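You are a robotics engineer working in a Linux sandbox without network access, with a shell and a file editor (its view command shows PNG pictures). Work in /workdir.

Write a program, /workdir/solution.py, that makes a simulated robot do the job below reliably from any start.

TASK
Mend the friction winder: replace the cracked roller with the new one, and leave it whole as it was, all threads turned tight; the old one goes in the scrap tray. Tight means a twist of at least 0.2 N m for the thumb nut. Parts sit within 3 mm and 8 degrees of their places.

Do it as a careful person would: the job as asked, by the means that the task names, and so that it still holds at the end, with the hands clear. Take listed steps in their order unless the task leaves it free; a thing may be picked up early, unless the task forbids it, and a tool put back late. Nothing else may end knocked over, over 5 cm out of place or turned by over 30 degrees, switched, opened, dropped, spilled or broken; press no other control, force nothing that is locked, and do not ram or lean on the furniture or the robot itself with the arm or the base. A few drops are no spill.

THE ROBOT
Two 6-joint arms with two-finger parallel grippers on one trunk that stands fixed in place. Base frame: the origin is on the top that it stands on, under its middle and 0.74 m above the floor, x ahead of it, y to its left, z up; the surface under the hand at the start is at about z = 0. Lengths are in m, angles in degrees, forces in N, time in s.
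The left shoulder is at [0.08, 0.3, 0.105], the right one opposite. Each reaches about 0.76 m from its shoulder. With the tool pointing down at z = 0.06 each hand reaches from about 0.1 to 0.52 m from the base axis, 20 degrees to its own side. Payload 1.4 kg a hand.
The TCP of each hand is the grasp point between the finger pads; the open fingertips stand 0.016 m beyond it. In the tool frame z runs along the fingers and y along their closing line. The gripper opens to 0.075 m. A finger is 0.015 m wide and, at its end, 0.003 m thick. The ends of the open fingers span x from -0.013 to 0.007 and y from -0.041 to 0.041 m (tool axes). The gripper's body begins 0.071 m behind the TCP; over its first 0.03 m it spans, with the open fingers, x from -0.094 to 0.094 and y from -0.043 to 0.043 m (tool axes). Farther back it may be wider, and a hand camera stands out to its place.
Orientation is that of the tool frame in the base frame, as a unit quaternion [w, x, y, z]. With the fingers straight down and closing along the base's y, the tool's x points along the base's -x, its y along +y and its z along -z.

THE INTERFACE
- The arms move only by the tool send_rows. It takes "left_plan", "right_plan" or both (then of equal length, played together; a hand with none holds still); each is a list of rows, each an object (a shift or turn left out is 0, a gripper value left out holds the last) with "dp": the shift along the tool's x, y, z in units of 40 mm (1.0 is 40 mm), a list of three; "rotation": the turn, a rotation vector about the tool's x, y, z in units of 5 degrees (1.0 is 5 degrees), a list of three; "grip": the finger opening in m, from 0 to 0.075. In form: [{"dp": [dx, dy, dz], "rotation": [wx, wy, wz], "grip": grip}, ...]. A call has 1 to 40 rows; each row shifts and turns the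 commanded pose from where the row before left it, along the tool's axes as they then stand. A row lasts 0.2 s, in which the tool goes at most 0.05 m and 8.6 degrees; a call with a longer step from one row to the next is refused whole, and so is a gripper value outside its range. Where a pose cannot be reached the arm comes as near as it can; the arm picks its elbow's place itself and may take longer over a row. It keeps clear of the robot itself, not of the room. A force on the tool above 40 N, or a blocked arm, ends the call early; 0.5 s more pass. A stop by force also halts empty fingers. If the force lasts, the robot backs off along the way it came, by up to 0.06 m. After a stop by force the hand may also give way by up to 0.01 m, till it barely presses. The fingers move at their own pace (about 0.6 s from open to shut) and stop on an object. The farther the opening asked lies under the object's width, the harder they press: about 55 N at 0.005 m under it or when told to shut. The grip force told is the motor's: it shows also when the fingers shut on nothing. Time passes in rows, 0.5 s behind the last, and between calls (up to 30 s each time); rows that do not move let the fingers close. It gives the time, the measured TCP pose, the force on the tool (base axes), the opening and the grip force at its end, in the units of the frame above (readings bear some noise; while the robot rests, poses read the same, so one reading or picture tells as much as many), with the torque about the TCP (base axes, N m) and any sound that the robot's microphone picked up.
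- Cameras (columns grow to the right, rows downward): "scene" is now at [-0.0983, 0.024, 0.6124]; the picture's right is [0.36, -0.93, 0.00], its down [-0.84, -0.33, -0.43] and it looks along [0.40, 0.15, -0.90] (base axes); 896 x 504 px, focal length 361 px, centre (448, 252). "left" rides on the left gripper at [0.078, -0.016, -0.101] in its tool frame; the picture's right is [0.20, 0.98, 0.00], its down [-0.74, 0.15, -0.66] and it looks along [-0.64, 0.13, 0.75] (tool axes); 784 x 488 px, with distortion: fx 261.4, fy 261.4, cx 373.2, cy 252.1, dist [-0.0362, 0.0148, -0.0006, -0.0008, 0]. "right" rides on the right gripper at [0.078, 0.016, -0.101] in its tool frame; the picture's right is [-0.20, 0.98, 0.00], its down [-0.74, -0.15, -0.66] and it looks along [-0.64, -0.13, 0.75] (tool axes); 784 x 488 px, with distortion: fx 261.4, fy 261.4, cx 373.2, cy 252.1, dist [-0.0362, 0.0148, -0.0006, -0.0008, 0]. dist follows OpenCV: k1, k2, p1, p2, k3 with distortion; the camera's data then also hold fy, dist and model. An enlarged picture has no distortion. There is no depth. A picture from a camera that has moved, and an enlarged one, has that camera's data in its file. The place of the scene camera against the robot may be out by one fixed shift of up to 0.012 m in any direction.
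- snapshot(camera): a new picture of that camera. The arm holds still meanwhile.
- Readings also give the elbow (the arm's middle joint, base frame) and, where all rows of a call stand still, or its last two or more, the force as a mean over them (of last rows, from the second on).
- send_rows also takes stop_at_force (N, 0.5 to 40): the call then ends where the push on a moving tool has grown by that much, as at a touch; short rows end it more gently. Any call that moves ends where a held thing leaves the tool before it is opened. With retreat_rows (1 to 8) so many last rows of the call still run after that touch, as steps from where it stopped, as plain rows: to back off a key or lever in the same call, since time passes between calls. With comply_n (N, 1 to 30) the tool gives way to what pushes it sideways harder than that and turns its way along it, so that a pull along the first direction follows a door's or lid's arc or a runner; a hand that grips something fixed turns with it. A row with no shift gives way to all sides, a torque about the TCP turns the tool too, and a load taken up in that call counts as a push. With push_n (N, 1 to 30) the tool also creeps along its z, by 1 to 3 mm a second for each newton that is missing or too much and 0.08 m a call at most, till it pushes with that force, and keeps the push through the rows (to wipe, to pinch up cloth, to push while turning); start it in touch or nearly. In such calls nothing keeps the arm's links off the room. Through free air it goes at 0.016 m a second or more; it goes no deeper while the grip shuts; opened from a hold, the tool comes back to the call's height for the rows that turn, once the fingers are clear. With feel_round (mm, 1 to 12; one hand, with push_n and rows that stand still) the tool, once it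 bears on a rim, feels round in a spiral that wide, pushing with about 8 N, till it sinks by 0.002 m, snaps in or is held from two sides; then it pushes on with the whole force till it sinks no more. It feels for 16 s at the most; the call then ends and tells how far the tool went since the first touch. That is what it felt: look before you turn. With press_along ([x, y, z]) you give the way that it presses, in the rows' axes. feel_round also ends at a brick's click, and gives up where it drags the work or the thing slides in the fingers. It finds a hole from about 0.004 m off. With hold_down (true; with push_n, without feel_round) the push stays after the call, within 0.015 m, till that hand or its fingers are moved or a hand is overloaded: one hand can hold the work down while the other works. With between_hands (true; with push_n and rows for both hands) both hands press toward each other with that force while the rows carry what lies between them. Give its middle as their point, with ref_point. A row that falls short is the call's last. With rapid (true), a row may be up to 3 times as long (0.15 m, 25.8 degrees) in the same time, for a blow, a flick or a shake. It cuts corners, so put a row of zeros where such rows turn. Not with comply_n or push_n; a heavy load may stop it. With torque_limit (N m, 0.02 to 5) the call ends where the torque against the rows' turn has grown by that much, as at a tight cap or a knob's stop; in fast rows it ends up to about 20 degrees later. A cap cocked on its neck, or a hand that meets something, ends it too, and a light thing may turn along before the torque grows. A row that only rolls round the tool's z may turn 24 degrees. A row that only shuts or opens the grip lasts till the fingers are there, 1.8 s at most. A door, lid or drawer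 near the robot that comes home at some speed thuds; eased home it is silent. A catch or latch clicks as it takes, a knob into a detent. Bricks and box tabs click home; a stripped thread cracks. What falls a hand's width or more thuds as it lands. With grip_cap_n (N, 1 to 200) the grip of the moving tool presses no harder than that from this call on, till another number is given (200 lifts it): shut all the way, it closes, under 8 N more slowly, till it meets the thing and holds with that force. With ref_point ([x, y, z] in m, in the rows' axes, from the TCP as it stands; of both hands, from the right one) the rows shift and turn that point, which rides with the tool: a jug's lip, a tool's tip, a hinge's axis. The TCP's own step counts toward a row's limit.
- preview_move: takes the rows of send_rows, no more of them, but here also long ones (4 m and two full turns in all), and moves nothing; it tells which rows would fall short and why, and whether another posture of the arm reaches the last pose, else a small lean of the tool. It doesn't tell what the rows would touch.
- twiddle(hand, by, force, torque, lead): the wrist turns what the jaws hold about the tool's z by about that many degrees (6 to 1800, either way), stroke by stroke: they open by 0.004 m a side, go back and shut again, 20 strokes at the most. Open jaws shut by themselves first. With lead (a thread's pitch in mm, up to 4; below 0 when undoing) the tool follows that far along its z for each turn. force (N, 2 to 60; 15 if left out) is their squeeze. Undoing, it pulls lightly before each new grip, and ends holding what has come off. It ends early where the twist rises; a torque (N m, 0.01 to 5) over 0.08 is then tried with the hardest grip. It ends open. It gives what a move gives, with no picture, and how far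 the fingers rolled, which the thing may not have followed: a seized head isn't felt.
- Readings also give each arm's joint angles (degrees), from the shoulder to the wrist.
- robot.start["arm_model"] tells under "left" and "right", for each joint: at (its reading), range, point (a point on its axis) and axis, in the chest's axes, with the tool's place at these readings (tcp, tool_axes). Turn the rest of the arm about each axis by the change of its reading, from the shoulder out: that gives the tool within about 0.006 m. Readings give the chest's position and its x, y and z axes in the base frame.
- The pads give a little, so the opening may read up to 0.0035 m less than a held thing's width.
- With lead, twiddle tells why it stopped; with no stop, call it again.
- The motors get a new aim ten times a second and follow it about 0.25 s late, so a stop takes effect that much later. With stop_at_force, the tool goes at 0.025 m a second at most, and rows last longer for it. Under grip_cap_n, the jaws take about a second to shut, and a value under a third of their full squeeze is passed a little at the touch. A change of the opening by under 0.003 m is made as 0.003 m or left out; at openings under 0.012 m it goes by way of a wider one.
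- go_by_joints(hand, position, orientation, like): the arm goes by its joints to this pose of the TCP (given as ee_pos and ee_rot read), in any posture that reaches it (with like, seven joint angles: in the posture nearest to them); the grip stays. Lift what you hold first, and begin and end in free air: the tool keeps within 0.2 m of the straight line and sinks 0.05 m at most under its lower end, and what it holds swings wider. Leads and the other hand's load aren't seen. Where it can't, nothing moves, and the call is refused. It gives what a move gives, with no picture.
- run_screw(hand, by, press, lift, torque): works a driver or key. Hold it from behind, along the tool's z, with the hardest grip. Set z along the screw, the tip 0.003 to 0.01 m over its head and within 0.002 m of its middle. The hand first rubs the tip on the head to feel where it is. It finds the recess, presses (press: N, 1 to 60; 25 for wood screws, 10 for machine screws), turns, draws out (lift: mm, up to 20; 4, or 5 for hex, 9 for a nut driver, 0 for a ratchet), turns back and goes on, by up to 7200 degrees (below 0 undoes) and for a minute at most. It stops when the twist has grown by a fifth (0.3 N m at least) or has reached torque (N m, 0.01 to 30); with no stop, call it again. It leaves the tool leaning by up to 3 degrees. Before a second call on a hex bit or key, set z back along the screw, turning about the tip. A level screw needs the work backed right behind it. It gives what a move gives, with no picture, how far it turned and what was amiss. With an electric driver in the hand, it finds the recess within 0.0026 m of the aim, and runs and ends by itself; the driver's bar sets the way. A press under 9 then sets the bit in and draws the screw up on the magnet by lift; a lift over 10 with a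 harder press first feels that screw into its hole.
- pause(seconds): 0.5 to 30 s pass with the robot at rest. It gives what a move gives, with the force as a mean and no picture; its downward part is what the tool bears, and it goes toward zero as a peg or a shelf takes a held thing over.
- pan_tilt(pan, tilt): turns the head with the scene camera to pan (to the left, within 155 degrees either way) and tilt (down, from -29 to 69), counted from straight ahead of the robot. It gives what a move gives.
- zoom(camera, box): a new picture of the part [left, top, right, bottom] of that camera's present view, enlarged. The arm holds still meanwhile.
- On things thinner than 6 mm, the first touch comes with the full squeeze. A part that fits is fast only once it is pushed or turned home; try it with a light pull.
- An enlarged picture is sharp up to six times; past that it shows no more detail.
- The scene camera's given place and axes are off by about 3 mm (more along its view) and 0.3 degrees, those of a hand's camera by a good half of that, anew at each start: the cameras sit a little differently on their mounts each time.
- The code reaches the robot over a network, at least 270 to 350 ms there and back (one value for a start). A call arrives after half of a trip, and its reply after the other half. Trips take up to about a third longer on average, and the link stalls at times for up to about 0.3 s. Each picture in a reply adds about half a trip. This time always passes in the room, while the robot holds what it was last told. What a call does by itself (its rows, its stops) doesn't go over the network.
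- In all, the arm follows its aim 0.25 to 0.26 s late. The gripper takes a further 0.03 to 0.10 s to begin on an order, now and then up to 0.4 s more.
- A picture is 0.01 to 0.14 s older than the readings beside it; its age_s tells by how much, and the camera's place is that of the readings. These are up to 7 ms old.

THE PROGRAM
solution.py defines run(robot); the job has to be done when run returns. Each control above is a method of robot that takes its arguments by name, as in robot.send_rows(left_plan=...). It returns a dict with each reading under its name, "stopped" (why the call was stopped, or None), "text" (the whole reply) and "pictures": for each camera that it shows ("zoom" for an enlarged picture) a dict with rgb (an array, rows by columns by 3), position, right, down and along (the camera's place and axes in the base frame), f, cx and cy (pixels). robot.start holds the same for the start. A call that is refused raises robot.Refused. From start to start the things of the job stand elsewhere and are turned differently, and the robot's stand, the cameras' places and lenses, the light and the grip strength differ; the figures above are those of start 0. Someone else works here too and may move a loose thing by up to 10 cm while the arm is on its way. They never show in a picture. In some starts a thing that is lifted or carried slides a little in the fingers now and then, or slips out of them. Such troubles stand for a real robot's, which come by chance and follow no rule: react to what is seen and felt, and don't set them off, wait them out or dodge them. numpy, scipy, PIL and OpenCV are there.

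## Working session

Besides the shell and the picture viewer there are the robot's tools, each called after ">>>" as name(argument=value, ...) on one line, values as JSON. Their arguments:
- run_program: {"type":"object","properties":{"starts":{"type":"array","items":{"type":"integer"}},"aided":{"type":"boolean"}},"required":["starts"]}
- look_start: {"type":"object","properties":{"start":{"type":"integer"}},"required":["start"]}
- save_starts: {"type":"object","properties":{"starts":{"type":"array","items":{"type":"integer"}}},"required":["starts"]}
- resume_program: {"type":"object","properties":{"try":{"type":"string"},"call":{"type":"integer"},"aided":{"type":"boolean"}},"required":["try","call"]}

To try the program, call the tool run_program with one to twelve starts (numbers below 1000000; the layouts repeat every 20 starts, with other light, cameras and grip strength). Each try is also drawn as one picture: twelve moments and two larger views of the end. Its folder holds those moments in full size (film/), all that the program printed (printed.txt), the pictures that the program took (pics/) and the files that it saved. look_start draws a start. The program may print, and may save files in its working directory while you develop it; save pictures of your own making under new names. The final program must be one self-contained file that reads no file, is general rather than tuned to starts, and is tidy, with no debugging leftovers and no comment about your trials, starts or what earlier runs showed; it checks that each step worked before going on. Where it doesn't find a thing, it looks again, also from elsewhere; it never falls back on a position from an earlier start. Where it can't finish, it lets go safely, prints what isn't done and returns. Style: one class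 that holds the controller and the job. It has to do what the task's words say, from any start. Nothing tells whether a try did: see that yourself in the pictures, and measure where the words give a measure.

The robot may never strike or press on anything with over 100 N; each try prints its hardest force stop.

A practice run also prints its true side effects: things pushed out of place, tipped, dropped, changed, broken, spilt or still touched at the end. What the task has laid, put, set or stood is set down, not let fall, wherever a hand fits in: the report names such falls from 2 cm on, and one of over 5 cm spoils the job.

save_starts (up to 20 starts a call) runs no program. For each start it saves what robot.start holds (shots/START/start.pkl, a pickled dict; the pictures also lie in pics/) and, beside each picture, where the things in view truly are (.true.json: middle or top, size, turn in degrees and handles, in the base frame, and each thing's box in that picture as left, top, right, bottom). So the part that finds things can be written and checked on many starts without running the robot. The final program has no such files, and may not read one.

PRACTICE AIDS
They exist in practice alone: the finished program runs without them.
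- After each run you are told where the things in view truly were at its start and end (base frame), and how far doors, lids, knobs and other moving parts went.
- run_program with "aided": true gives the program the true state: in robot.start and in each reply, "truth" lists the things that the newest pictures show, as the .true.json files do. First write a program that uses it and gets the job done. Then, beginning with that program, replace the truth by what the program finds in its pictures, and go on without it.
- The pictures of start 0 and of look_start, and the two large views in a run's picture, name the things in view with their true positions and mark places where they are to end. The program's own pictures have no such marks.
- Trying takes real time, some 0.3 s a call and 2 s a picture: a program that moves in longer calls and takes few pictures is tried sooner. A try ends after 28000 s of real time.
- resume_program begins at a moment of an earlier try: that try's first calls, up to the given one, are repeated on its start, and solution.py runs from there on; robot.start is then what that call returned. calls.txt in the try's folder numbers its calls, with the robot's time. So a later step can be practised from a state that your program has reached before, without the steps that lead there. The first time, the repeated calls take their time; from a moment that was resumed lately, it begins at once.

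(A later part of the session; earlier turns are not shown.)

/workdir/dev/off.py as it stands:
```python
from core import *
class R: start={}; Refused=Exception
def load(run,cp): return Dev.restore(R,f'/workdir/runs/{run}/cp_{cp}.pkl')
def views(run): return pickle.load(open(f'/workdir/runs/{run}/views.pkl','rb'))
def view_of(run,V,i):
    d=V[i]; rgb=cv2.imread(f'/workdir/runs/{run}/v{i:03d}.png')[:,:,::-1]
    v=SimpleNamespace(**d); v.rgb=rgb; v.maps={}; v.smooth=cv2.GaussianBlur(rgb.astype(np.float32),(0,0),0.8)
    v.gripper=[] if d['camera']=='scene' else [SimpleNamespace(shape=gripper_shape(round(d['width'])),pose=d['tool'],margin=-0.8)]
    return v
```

>>> run_program(starts=[0,3], aided=true)

```text
start 0: the program ran to its end; ended at 1348 s after 349 calls; force stops 0; side effects: none; picture: runs/026_start0/film.png
truly, at the start (base frame, m): drive wheel middle [0.27, 0.17, 0.04], turned -90.0 degrees; new roller middle [0.205, 0.355, 0.015], turned -102.0 degrees; bridge bar middle [0.27, 0.14, 0.044], turned -90.0 degrees; thumb nut middle [0.27, 0.242, 0.056], turned -90.0 degrees; thumb nut middle [0.27, 0.038, 0.056], turned -90.0 degrees; winder crank middle [0.27, 0.184, 0.077], turned -90.0 degrees; yarn cone middle [0.27, 0.096, 0.086], turned -90.0 degrees; winder scrap top [0.236, -0.122, 0.004], turned -67.0 degrees; yellow t-shirt middle [0.428, -0.386, 0.032], its own corners (two of the hem, then the upper outer ends) [[0.349, -0.39, 0.001], [0.421, -0.382, 0.001], [0.477, -0.484, 0.001], [0.373, -0.309, 0.001]], the middle of its top edge [0.512, -0.408, 0.005], 20% lying open; leaflet middle [0.53, 0.368, 0.133], turned -90.0 degrees; winder base middle [0.27, 0.14, 0.032], turned -90.0 degrees; spares tray middle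 [0.205, 0.355, 0.006], turned -102.0 degrees; scrap tray middle [0.236, -0.122, 0.014], turned -67.0 degrees
truly, at the end (base frame, m): drive wheel middle [0.267, 0.166, 0.04], turned -89.0 degrees; new roller middle [0.205, 0.355, 0.015], turned -102.0 degrees; bridge bar middle [0.268, 0.137, 0.044], turned -89.0 degrees; thumb nut middle [0.329, 0.305, 0.008], turned -175.0 degrees; thumb nut middle [0.27, 0.035, 0.056], turned -88.0 degrees; winder crank middle [0.167, 0.147, 0.011], turned 175.0 degrees; yarn cone middle [0.099, 0.09, 0.037], turned -131.0 degrees; cracked roller middle [0.269, 0.093, 0.025], turned -89.0 degrees; winder scrap top [0.236, -0.122, 0.004], turned -67.0 degrees; spares tray middle [0.205, 0.355, 0.006], turned -102.0 degrees; winder base middle [0.268, 0.137, 0.032], turned -89.0 degrees; leaflet middle [0.53, 0.368, 0.133], turned -90.0 degrees; yellow t-shirt middle [0.428, -0.386, 0.032], its own corners (two of the hem, then the upper outer ends) [[0.349, -0.39, 0.001], [0.421, -0.382, 0.001], [0.477, -0.484, 0.001], [0.373, -0.309, 0.001]], the middle of its top edge [0.512, -0.408, 0.005], 20% lying open; scrap tray middle [0.236, -0.122, 0.014], turned -67.0 degrees
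Mishap: the cone has left the fingers.
Mishap: the crank has left the fingers.
Mishap: the crank-end nut has left the fingers.
Mishap: the crank-end nut isn't where it was.
Mishap: the crank-end nut isn't where it was.
Mishap: the crank-end nut isn't where it was.
Mishap: the crank-end nut isn't where it was.
Mishap: the crank-end nut isn't where it was.
       ~~~~^^^
  File "solution.py", line 1459, in body
    m.persist(step,m.parts[n]); m.checkpoint('%02d'%i)
    ~~~~~~~~~^^^^^^^^^^^^^^^^^
  File "solution.py", line 1334, in persist
    raise RuntimeError("the same step failed again and again")
RuntimeError: the same step failed again and again

start 3: the program ran to its end; ended at 110 s after 58 calls; force stops 0; side effects: none; picture: runs/026_start3/film.png
truly, at the start (base frame, m): drive wheel middle [0.22, 0.17, 0.04], turned -90.0 degrees; new roller middle [0.212, 0.363, 0.015], turned -103.0 degrees; bridge bar middle [0.22, 0.14, 0.044], turned -90.0 degrees; thumb nut middle [0.22, 0.242, 0.056], turned -90.0 degrees; thumb nut middle [0.22, 0.038, 0.056], turned -90.0 degrees; winder crank middle [0.22, 0.184, 0.077], turned -90.0 degrees; yarn cone middle [0.22, 0.096, 0.086], turned -90.0 degrees; winder scrap top [0.217, -0.115, 0.004], turned -98.0 degrees; yellow t-shirt middle [0.378, -0.386, 0.032], its own corners (two of the hem, then the upper outer ends) [[0.299, -0.39, 0.001], [0.371, -0.382, 0.001], [0.427, -0.484, 0.001], [0.323, -0.309, 0.001]], the middle of its top edge [0.462, -0.408, 0.005], 20% lying open; leaflet middle [0.53, 0.299, 0.133], turned -96.0 degrees; spares tray middle [0.212, 0.363, 0.006], turned -103.0 degrees; winder base middle [0.22, 0.14, 0.032], turned -90.0 degrees; scrap tray middle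 [0.217, -0.115, 0.014], turned -98.0 degrees; mini skein middle [0.81, -0.3, 0.037], turned -70.0 degrees
truly, at the end (base frame, m): drive wheel middle [0.221, 0.169, 0.04], turned -90.0 degrees; new roller middle [0.212, 0.363, 0.015], turned -103.0 degrees; bridge bar middle [0.221, 0.139, 0.044], turned -90.0 degrees; thumb nut middle [0.22, 0.241, 0.056], turned -90.0 degrees; thumb nut middle [0.221, 0.037, 0.056], turned -90.0 degrees; winder crank middle [0.22, 0.183, 0.077], turned -90.0 degrees; yarn cone middle [0.05, 0.145, 0.025], turned 129.0 degrees; cracked roller middle [0.221, 0.095, 0.025], turned -90.0 degrees; winder scrap top [0.217, -0.115, 0.004], turned -98.0 degrees; winder base middle [0.221, 0.139, 0.032], turned -90.0 degrees; spares tray middle [0.212, 0.363, 0.006], turned -103.0 degrees; yellow t-shirt middle [0.378, -0.386, 0.032], its own corners (two of the hem, then the upper outer ends) [[0.299, -0.39, 0.001], [0.371, -0.382, 0.001], [0.427, -0.484, 0.001], [0.323, -0.309, 0.001]], the middle of its top edge [0.462, -0.408, 0.005], 20% lying open; leaflet middle [0.53, 0.299, 0.133], turned -96.0 degrees; scrap tray middle [0.217, -0.115, 0.014], turned -98.0 degrees
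Mishap: the cone has left the fingers.
Mishap: a place is out of the left arm's reach.
Mishap: a place is out of the left arm's reach.
Mishap: a place is out of the left arm's reach.
Mishap: a place is out of the left arm's reach.
Mishap: a place is out of the left arm's reach.
       ~~~~^^^
  File "solution.py", line 1459, in body
    m.persist(step,m.parts[n]); m.checkpoint('%02d'%i)
    ~~~~~~~~~^^^^^^^^^^^^^^^^^
  File "solution.py", line 1334, in persist
    raise RuntimeError("the same step failed again and again")
RuntimeError: the same step failed again and again
```

```bash
cd /workdir && grep -v "^      \." runs/026_start0/log.txt | cut -c1-260 | sed -n 1,120p
```

```text
get_oriented
 survey
  find_winder  s v1 0.49 n1735 [-0.6  2.9 -1.5 -0.2  0.2  0.1] s v1 0.90 n1737 [ 0.3 -2.9 -1.2  0.1 -0.1  0.1] 
  find_tray True 
 find_fingers True s v3 0.86 n138 [-1.7 -1.   0.3 -0.1 -0.   0. ] 
 take_bearings True s v4 0.81 n1654 [-8.7  6.6 -1.2 -2.1  0.3 -1.6] 
 take_bearings True s v5 0.84 n1617 [ 0.4 -1.2 -0.1  0.1 -0.1 -0. ] 
 take_bearings True a v6 0.87 n1375 [ 2.4  1.2 -1.2 -0.2 -0.3  0.1] 
CHECKPOINT cal 15
park cone
 reach_for cone
  take_bearings True a v7 0.83 n1460 [ 0.2 -0.4 -0.9  0.1 -0.  -0.1] 
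 draw_off cone
  take_bearings True a v8 0.84 n1185 [ 0.1  0.6  0.3  0.1 -0.  -0.1] 
 check_grasp  a v9 0.82 n233 [-0.3 -0.   0.4 -0.   0.2 -0. ] est [ -0.9 -41.7 111. ] lean 0.9 err [0.1 0.3 0. ] true tilt 1
INJECT cone [197.  92. 153.]
MISHAP the cone has left the fingers
recover
 take_bearings True a v10 0.85 n1643 [ 0.3  0.3  0.7 -0.   0.2 -0. ] 
park cone
 seek cone
  look_over
  spot cone
   identify cone
   -> v12 best 0.81 lean 21 ['0(l0) 0.22/0.86', '10(l103) 0.18/0.66', '6(l103) 0.24/0.62', '5(l103) 0.24/0.57'] est [-75.9 -57.2  47. ] lean 21.1 err [ 0.1 -1.2 -0. ] true tilt 21 7s
  look_over
  take_bearings True a v13 0.80 n1592 [-0.1  0.9 -0.6  0.1 -0.1 -0.1] 
  spot cone
   identify cone
   -> v15 best 0.53 lean 115 ['6(l103) 0.25/0.58', '7(l103) 0.32/0.57', '12(l103) 0.24/0.56', '1(l180) 0.31/0.38'] est [-60.6 -44.5  59.6] lean 114.8 err [15.4 11.5 12.6] true tilt 21 7s
   identify cone
   -> v16 best 0.27 lean 168 ['1(l180) 0.23/0.32', '5(l103) 0.13/0.24', '4(l103) 0.07/0.22', '8(l103) 0.13/0.22'] est [-241.6 -137.4   30. ] lean 167.6 err [-165.6  -81.4  -17. ] true tilt 21 7s
   identify cone
   -> v17 best 0.28 lean 105 ['5(l103) 0.28/0.29', '6(l103) 0.27/0.28', '1(l180) 0.08/0.27', '4(l103) 0.24/0.25'] est [-193.6 -343.4   21.3] lean 104.6 err [-117.6 -287.4  -25.7] true tilt 21 7s
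  spot cone
   identify cone
   -> v19 best 0.91 lean 143 ['13(l103) 0.31/0.96', '0(l0) 0.32/0.88', '2(l103) 0.31/0.76', '12(l103) 0.27/0.67'] est [-44.9 -49.1 -11.4] lean 142.6 err [ 31.1   6.9 -58.4] true tilt 21 7s
  look_over
  take_bearings True a v20 0.77 n1515 [-0.3 -1.5 -0.   0.  -0.   0.2] 
  spot cone
   identify cone
   -> v22 best 0.75 lean 21 ['0(l0) 0.18/0.80', '5(l103) 0.22/0.58', '1(l180) 0.27/0.39', '9(l103) 0.22/0.38'] est [-75.7 -56.   46.4] lean 21.1 err [ 0.3  0.  -0.6] true tilt 21 7s
 reach_for cone
  take_bearings True a v23 0.75 n1250 [-1.2 -0.1  0.  -0.4 -0.  -0.1] 
  locate cone True s v24 0.87 n255 [-0.1  0.3  0.4 -0.   0.1 -0.2] est [-75.8 -55.7  46.8] lean 21.0 err [ 0.2  0.3 -0.2] true tilt 21
 check_grasp  a v25 0.85 n232 [-0.4  0.   0.5  0.8  0.3 -0. ] est [-77.3 -56.9  59.3] lean 20.1 err [0.7 0.1 0.3] true tilt 20
 check_grasp  a v26 0.87 n232 [-0.1  0.   0.1  0.1  0.1 -0. ] est [-117.2  -40.5   55.7] lean 0.4 err [ 0.8  0.5 -0.3] true tilt 0
 set_down cone
  lower
  locate cone True s v27 0.85 n260 [-0.4  0.9 -0.5  0.5  0.2 -0. ] est [-118.7  -40.1   36.5] lean 0.1 err [-0.7  0.9 -0.5] true tilt 0
CHECKPOINT 00 77
park crank
 reach_for crank
  take_bearings True a v28 0.88 n1540 [ 2.3 -0.2  0.4  0.3  0.3 -0.1] 
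 draw_off crank
  take_bearings True a v29 0.88 n967 [-3.6 -2.5 -1.1  0.3 -0.2 -1. ] 
 check_grasp  a v30 0.62 n174 [-1.  -0.1 -0.8  0.5  1.1 -0.3] s v30 0.69 n174 [-1.1 -0.1 -0.7  0.1  1.1 -0.1] est [  0.1  43.3 107. ] lean 0.7 err [-0.7 -0.7 -0. ] true tilt 1
INJECT crank [258. 169. 116.]
MISHAP the crank has left the fingers
recover
 take_bearings True a v31 0.89 n1547 [ 0.1 -1.9 -0.  -0.3 -0.1 -0.2] 
park crank
 seek crank
  locate crank False s v32 0.13 n199 [ 2.   3.2  0.7  0.4 -1.4  5.4] est [ 0.  44.  76.5] lean 0.0 err [ 91.  -15.6  65.5] true tilt 90
  look_over
  spot crank
   identify crank
   -> v34 best 0.28 lean 152 ['41(l140) 0.17/0.33', '39(l140) 0.17/0.32', '40(l140) 0.17/0.31', '24(l90) 0.19/0.31'] est [-94.7 -20.1  36.9] lean 152.2 err [ -3.7 -79.7  25.9] true tilt 90 26s
   identify crank
   -> v35 best 0.43 lean 98 ['31(l90) 0.29/0.48', '24(l90) 0.24/0.47', '35(l90) 0.18/0.47', '47(l140) 0.05/0.46'] est [-10.5 212.8  18.5] lean 97.7 err [ 80.5 153.2   7.5] true tilt 90 25s
   identify crank
   -> v36 best 0.78 lean 93 ['29(l90) 0.17/0.83', '30(l90) 0.77/0.14', '36(l140) 0.54/0.64', '38(l140) 0.54/0.63'] est [201.9  38.9   7.1] lean 93.1 err [292.8 -20.7  -3.9] true tilt 90 21s
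  look_over
  take_bearings False a v37 0.00 n0 [0. 0. 0. 0. 0. 0.] s v37 0.00 n0 [0. 0. 0. 0. 0. 0.] 
  spot crank
  spot crank
   identify crank
   -> v40 best 0.70 lean 144 ['43(l140) 0.65/0.75', '42(l140) 0.42/0.70', '41(l140) 0.35/0.69', '11(l34) 0.27/0.56'] est [-5.3 95.7 38.9] lean 143.6 err [85.7 36.1 27.9] true tilt 90 25s
  look_over
  take_bearings True a v41 0.87 n1564 [ 0.7 -0.3  0.5  0.1 -0.2  0.2] 
  spot crank
   identify crank
   -> v43 best 0.34 lean 157 ['45(l140) 0.12/0.39', '41(l140) 0.25/0.38', '42(l140) 0.22/0.37', '0(l34) 0.17/0.36'] est [-45.7 207.6  37. ] lean 156.6 err [ 45.3 148.   26. ] true tilt 90 25s
   identify crank
   -> v44 best 0.52 lean 140 ['36(l140) 0.52/0.36', '46(l140) 0.47/0.40', '31(l90) 0.31/0.44', '29(l90) 0.31/0.42'] est [-94.6 -11.9  38.5] lean 140.2 err [ -3.6 -71.5  27.5] true tilt 90 25s
  look_over
  spot crank
   identify crank
   -> v46 best 0.57 lean 178 ['36(l140) 0.19/0.62', '40(l140) 0.26/0.57', '46(l140) 0.29/0.56', '44(l140) 0.26/0.49'] est [-59.4 225.3  60.4] lean 177.9 err [ 31.6 165.7  49.4] true tilt 90 26s
  look_over
  take_bearings True a v47 0.88 n408 [ 3.3  3.6  1.4  0.3 -0.1 -0.3] 
  spot crank
   identify crank
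   -> v49 best 0.52 lean 168 ['40(l140) 0.26/0.57', '44(l140) 0.24/0.53', '42(l140) 0.26/0.51', '46(l140) 0.25/0.50'] est [-67.8 214.4  54. ] lean 167.6 err [ 23.2 154.8  43. ] true tilt 90 26s
  look_over
  spot crank
   identify crank
   -> v51 best 0.67 lean 90 ['12(l90) 0.51/0.68', '24(l90) 0.67/0.47', '13(l90) 0.57/0.60', '23(l90) 0.40/0.54'] est [-118.1   51.7   14.1] lean 89.5 err [-27.1  -7.9   3.1] true tilt 90 23s
   identify crank
   -> v52 best 0.23 lean 14 ['11(l34) 0.13/0.28', '41(l140) 0.13/0.24', '10(l34) 0.14/0.23', '20(l90) 0.12/0.23'] est [-111.    -1.1   46.9] lean 14.1 err [-20.  -60.7  35.9] true tilt 90 25s
   identify crank
   -> v53 best 0.37 lean 101 ['31(l90) 0.19/0.42', '24(l90) 0.21/0.41', '30(l90) 0.22/0.40', '29(l90) 0.25/0.39'] est [-23.2 192.6  41. ] lean 100.7 err [ 67.8 133.   30. ] true tilt 90 22s
   identify crank
   -> v54 best 0.66 lean 132 ['42(l140) 0.60/0.71', '1(l34) 0.40/0.65', '47(l140) 0.57/0.60', '37(l140) 0.59/0.60'] est [177.1  28.8  42.6] lean 132.2 err [268.1 -30.8  31.6] true tilt 90 19s
  look_over
  take_bearings True a v55 0.77 n1291 [-2.6 -2.4 -0.3 -0.1  0.   0.2] 
  spot crank
   identify crank
   -> v57 best 0.65 lean 90 ['17(l90) 0.59/0.70', '19(l90) 0.59/0.70', '18(l90) 0.60/0.70', '20(l90) 0.60/0.44'] est [-91.4  59.9  11.9] lean 90.3 err [-0.4  0.3  0.9] true tilt 90 22s
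   identify crank
   -> v58 best 0.35 lean 92 ['17(l90) 0.35/0.36', '35(l90) 0.34/0.36', '16(l90) 0.35/0.13', '18(l90) 0.26/0.35'] est [-165.5  -56.1   12. ] lean 91.5 err [ -74.5 -115.7    1. ] true tilt 90 31s
   identify crank
   -> v59 best 0.35 lean 139 ['40(l140) 0.25/0.40', '42(l140) 0.23/0.33', '0(l34) 0.22/0.32', '46(l140) 0.19/0.32'] est [-60.1 221.2   4.3] lean 138.9 err [ 30.9 161.6  -6.7] true tilt 90 32s
   identify crank
   -> v60 best 0.42 lean 43 ['5(l34) 0.22/0.47', '6(l34) 0.16/0.45', '29(l90) 0.16/0.44', '15(l90) 0.31/0.44'] est [ 46.4 -97.5  20.9] lean 43.1 err [ 137.3 -157.1    9.9] true tilt 90 32s
   identify crank
   -> v61 best 0.50 lean 116 ['37(l140) 0.05/0.55', '18(l90) 0.05/0.49', '0(l34) 0.16/0.49', '5(l34) 0.18/0.48'] est [161.  -76.1  39.2] lean 115.5 err [ 252.  -135.6   28.2] true tilt 90 23s
 reach_for crank
  take_bearings True a v62 0.69 n1011 [ 0.5  0.3  0.3  0.3  0.  -0.1] 
  locate crank True s v63 0.63 n180 [-0.4 -0.2  0.1  1.5 -0.3  0.6] est [-91.8  59.7  12.1] lean 89.7 err [-0.8  0.1  1.1] true tilt 90
```

```bash
cd /workdir && grep -v "^      \." runs/026_start3/log.txt | cut -c1-260 | sed -n 10,60p
```

```text
park cone
 reach_for cone
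  take_bearings True a v7 0.87 n1213 [ 0.1 -0.7 -0.2  0.1 -0.  -0. ] 
 draw_off cone
  take_bearings True a v8 0.91 n927 [-1.4  0.9 -0.1  0.1 -0.  -0.4] 
 check_grasp  a v9 0.89 n223 [-0.9 -0.1 -0.1  0.  -0.4 -0. ] est [  0.4 -43.9 114.6] lean 0.7 err [ 0.4  0.1 -0.4] true tilt 1
INJECT cone [141.  81. 146.]
MISHAP the cone has left the fingers
recover
 take_bearings True a v10 0.90 n1641 [-0.3 -0.   0.5 -0.1  0.2 -0.2] 
park cone
 seek cone
  look_over
  spot cone
   identify cone
   -> v12 best 0.88 lean 104 ['8(l103) 0.73/0.93', '7(l103) 0.76/0.92', '2(l103) 0.18/0.38', '13(l103) 0.29/0.36'] est [-170.4    5.3   24.2] lean 104.1 err [ 0.6 -0.7 -0.8] true tilt 104 7s
  look_over
  take_bearings True a v13 0.51 n1485 [-2.9 -2.2 -4.2 -0.4  0.1 -0. ] s v13 0.86 n1493 [-4.3  0.2  0.3 -0.5 -0.   0.3] 
  spot cone
   identify cone
   -> v15 best 0.97 lean 104 ['9(l103) 0.97/0.96', '8(l103) 0.97/0.96', '10(l103) 0.97/0.96', '7(l103) 0.66/0.44'] est [-170.6    7.2   24.9] lean 104.2 err [ 0.4  1.2 -0.1] true tilt 104 7s
 reach_for cone
MISHAP a place is out of the left arm's reach
recover
 take_bearings True a v16 0.89 n1644 [ 0.7 -1.5 -0.2  0.2  0.  -0.1] 
park cone
 reach_for cone
MISHAP a place is out of the left arm's reach
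recover
 take_bearings True a v17 0.89 n1643 [ 0.1 -0.   0.2 -0.1 -0.   0. ] 
park cone
 reach_for cone
MISHAP a place is out of the left arm's reach
recover
 take_bearings True a v18 0.89 n1644 [ 0.1  0.4 -0.2  0.1  0.  -0.2] 
park cone
 reach_for cone
MISHAP a place is out of the left arm's reach
recover
 take_bearings True a v19 0.89 n1642 [-0.1 -0.4  0.1 -0.  -0.   0.2] 
park cone
 reach_for cone
MISHAP a place is out of the left arm's reach
Traceback (most recent call last):
  File "solution.py", line 1463, in run
    try: body(m)
         ~~~~^^^
  File "solution.py", line 1459, in body
    m.persist(step,m.parts[n]); m.checkpoint('%02d'%i)
    ~~~~~~~~~^^^^^^^^^^^^^^^^^
  File "solution.py", line 1334, in persist
```

```bash
cd /workdir && grep -v "^      \." runs/026_start0/log.txt | cut -c1-250 | sed -n '121,175p'; cat dev/sheet.py
```

```text
 check_grasp  a v64 0.77 n159 [-0.7  0.1  0.6 -1.6  0.1  0.1] est [-92.6  60.6  23.2] lean 89.9 err [-0.6  0.   1.2] true tilt 90
 check_grasp  a v65 0.83 n159 [-0.4  0.1  0.5 -0.6  0.1 -0.1] est [-106.1   24.9   47.7] lean 35.7 err [ 0.4 -2.9  0.7] true tilt 36
 set_down crank
  lower
  spot crank
   identify crank
   -> v67 best 0.51 lean 161 ['41(l140) 0.20/0.56', '40(l140) 0.15/0.52', '42(l140) 0.12/0.49', '14(l90) 0.14/0.41'] est [-146.2  128.1   40.8] lean 161.1 err [-45.4 115.3  29.8] true tilt 90 26s
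   identify crank
   -> v68 best 0.55 lean 104 ['18(l90) 0.30/0.60', '11(l34) 0.18/0.52', '46(l140) 0.15/0.48', '5(l34) 0.16/0.46'] est [ -27.1 -138.9    3.3] lean 104.1 err [  73.7 -151.7   -7.7] true tilt 90 32s
   identify crank
   -> v69 best 0.48 lean 145 ['37(l140) 0.18/0.53', '27(l90) 0.30/0.42', '30(l90) 0.23/0.41', '40(l140) 0.22/0.39'] est [-46.   78.4  62.2] lean 145.1 err [54.8 65.6 51.2] true tilt 90 29s
   identify crank
   -> v70 best 0.42 lean 21 ['10(l34) 0.28/0.47', '21(l90) 0.31/0.46', '20(l90) 0.28/0.43', '9(l34) 0.29/0.42'] est [101.8 -59.8  17.3] lean 21.4 err [202.6 -72.6   6.3] true tilt 90 31s
   identify crank
   -> v71 best 0.45 lean 90 ['21(l90) 0.32/0.50', '0(l34) 0.18/0.49', '20(l90) 0.40/0.47', '7(l34) 0.24/0.46'] est [  94.8 -237.9    7.2] lean 90.4 err [ 195.6 -250.7   -3.8] true tilt 90 32s
CHECKPOINT 01 165
park crank-end nut
 unscrew crank-end nut
  reach_for crank-end nut
   take_bearings True a v72 0.86 n950 [-1.5  1.5 -0.1 -0.4  0.3 -0. ] 
  take_bearings True a v73 0.82 n643 [ 0.   0.1 -0.1  0.1  0.2 -0. ] 
  take_bearings True a v74 0.81 n638 [ 0.2 -0.1 -0.1  0.   0.1 -0.1] 
  take_bearings True a v75 0.85 n663 [-0.5 -0.2  0.3 -0.  -0.1 -0.1] 
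  take_bearings True a v76 0.82 n638 [-0.  -0.  -0.3 -0.   0.  -0. ] 
  take_bearings True a v77 0.83 n675 [ 0.2 -0.1  0.1 -0.   0.1 -0. ] 
  take_bearings True a v78 0.85 n669 [-0.2 -0.3  0.3 -0.  -0.1 -0.1] 
  take_bearings True a v79 0.85 n669 [ 0.5  0.4 -0.2 -0.1  0.1  0. ] 
  take_bearings True a v80 0.84 n664 [-0.2  0.   0.1  0.  -0.  -0. ] 
  take_bearings True a v81 0.83 n660 [-0.2 -0.4 -0.1  0.   0.1 -0. ] 
  comes_off
  take_bearings True a v82 0.84 n678 [-0.1 -0.   0.  -0.  -0.  -0.1] 
  comes_off
  take_bearings True a v83 0.85 n664 [ 0.7 -0.1  0.  -0.1 -0.1 -0.2] 
  comes_off
  take_bearings True a v84 0.83 n665 [-0.6  0.  -0.   0.   0.1  0.1] 
  comes_off
 draw_off crank-end nut
  take_bearings True a v85 0.91 n540 [-0.1  1.  -0.7  0.3 -0.1 -0.3] 
 check_grasp  a v86 0.70 n85 [-0.3 -0.1 -0.4  0.1  0.3  0. ] s v86 0.71 n84 [-0.3 -0.1 -0.4  0.3  0.2  0. ] est [  1.1 102.   72.1] lean 0.7 err [1.3 1.  0.1] true tilt 1
INJECT crank-end nut [274. 304. 102.]
MISHAP the crank-end nut has left the fingers
recover
 take_bearings True a v87 0.84 n1472 [-0.4 -0.3  0.2  0.   0.1  0.2] 
park crank-end nut
 seek crank-end nut
  look_over
  spot crank-end nut
   identify crank-end nut
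   -> v89 best 0.54 lean 180 ['1(l180) 0.54/0.54', '3(l58) 0.19/0.46', '0(l0) 0.33/0.46', '2(l58) 0.18/0.45'] est [ 64.8 168.3  10.9] lean 179.9 err [0.9 1.4 2.9] true tilt 180 12s
  look_over
  take_bearings True a v90 0.86 n718 [-0.1  1.1  0.1  0.1 -0.1 -0. ] 
  spot crank-end nut
   identify crank-end nut
   -> v92 best 0.50 lean 180 ['1(l180) 0.50/0.49', '21(l90) 0.20/0.40', '20(l90) 0.21/0.38', '0(l0) 0.24/0.36'] est [ 64.7 166.5  10.1] lean 179.6 err [ 0.7 -0.4  2.1] true tilt 180 11s
   identify crank-end nut
import sys,cv2,numpy as np
def sheet(files,out,cols=3,w=600,label=True):
    ims=[]
    for f in files:
        im=cv2.imread(f) if isinstance(f,str) else f
        im=cv2.resize(im,(w,int(im.shape[0]*w/im.shape[1])),interpolation=cv2.INTER_AREA)
        if label and isinstance(f,str): cv2.putText(im,f.split('/')[-1][:-4],(3,14),0,0.5,(0,255,255),1)
        ims.append(im)
    h=max(i.shape[0] for i in ims); rows=(len(ims)+cols-1)//cols
    S=np.zeros((rows*h,cols*w,3),np.uint8)
    for k,i in enumerate(ims): S[(k//cols)*h:(k//cols)*h+i.shape[0],(k%cols)*w:(k%cols+1)*w]=i
    cv2.imwrite(out,S)
if __name__=='__main__':
    sheet(sys.argv[4:],sys.argv[1],int(sys.argv[2]),int(sys.argv[3]))
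```

View /workdir/runs/026_start0/v033.png

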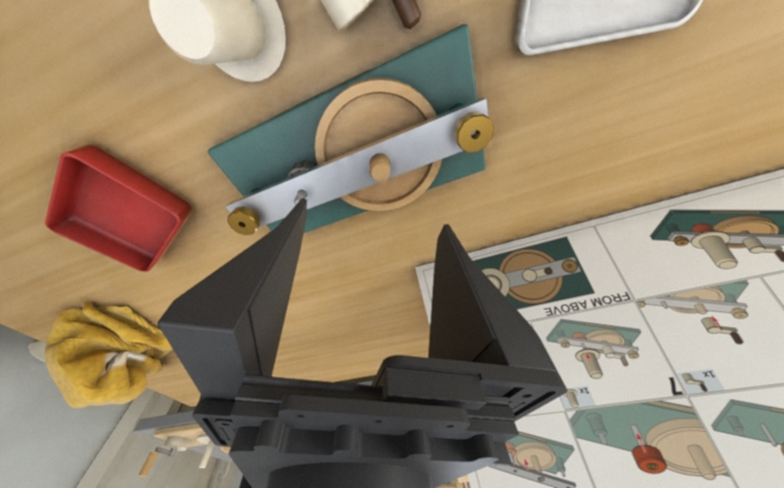

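```bash
cd /workdir && R=runs/026_start0; python3 dev/sheet.py /tmp/s.png 3 520 $R/v014.png $R/v015.png $R/v022.png $R/v056.png $R/v057.png $R/v066.png $R/v091.png $R/v092.png $R/v096.png; python3 - <<'E'
import pickle,sys; sys.path.insert(0,'dev')
from off import *
V=views('026_start0'); t=V[57]['truth']; t=t['things'] if isinstance(t,dict) else t
print([o for o in t if 'crank' in o['name']])
E
grep -v "^      \." runs/026_start0/log.txt | cut -c1-200 | sed -n '176,186p'
```

```text
[{'name': 'winder crank', 'centre': [0.176, 0.194, 0.011], 'size': [0.054, 0.026, 0.053], 'yaw': -76.0, 'tilt': 90, 'foot_top_z': [-0.006, 0.028]}]
   -> v93 best 0.28 lean 90 ['20(l90) 0.28/0.30', '2(l58) 0.15/0.29', '19(l90) 0.28/0.28', '14(l90) 0.27/0.26'] est [-47.5 219.7  11.2] lean 90.1 err [-111.4   52.8    3.2] true tilt 180 12s
 reach_for crank-end nut
  take_bearings True a v94 0.65 n295 [-2.   0.9 -0.8 -0.6 -0.6  0.1] 
  locate crank-end nut False s v95 0.39 n133 [-1.5 -0.5 -1.5  0.   0.8  0. ] est [ 64.7 166.5  10.1] lean 179.6 err [ 0.7 -0.4  2.1] true tilt 180
MISHAP the crank-end nut isn't where it was
recover
 take_bearings True a v96 0.86 n1470 [ 1.6 -1.1  0.6  0.3  0.7 -0.1] 
park crank-end nut
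 seek crank-end nut
  look_over
  spot crank-end nut
```

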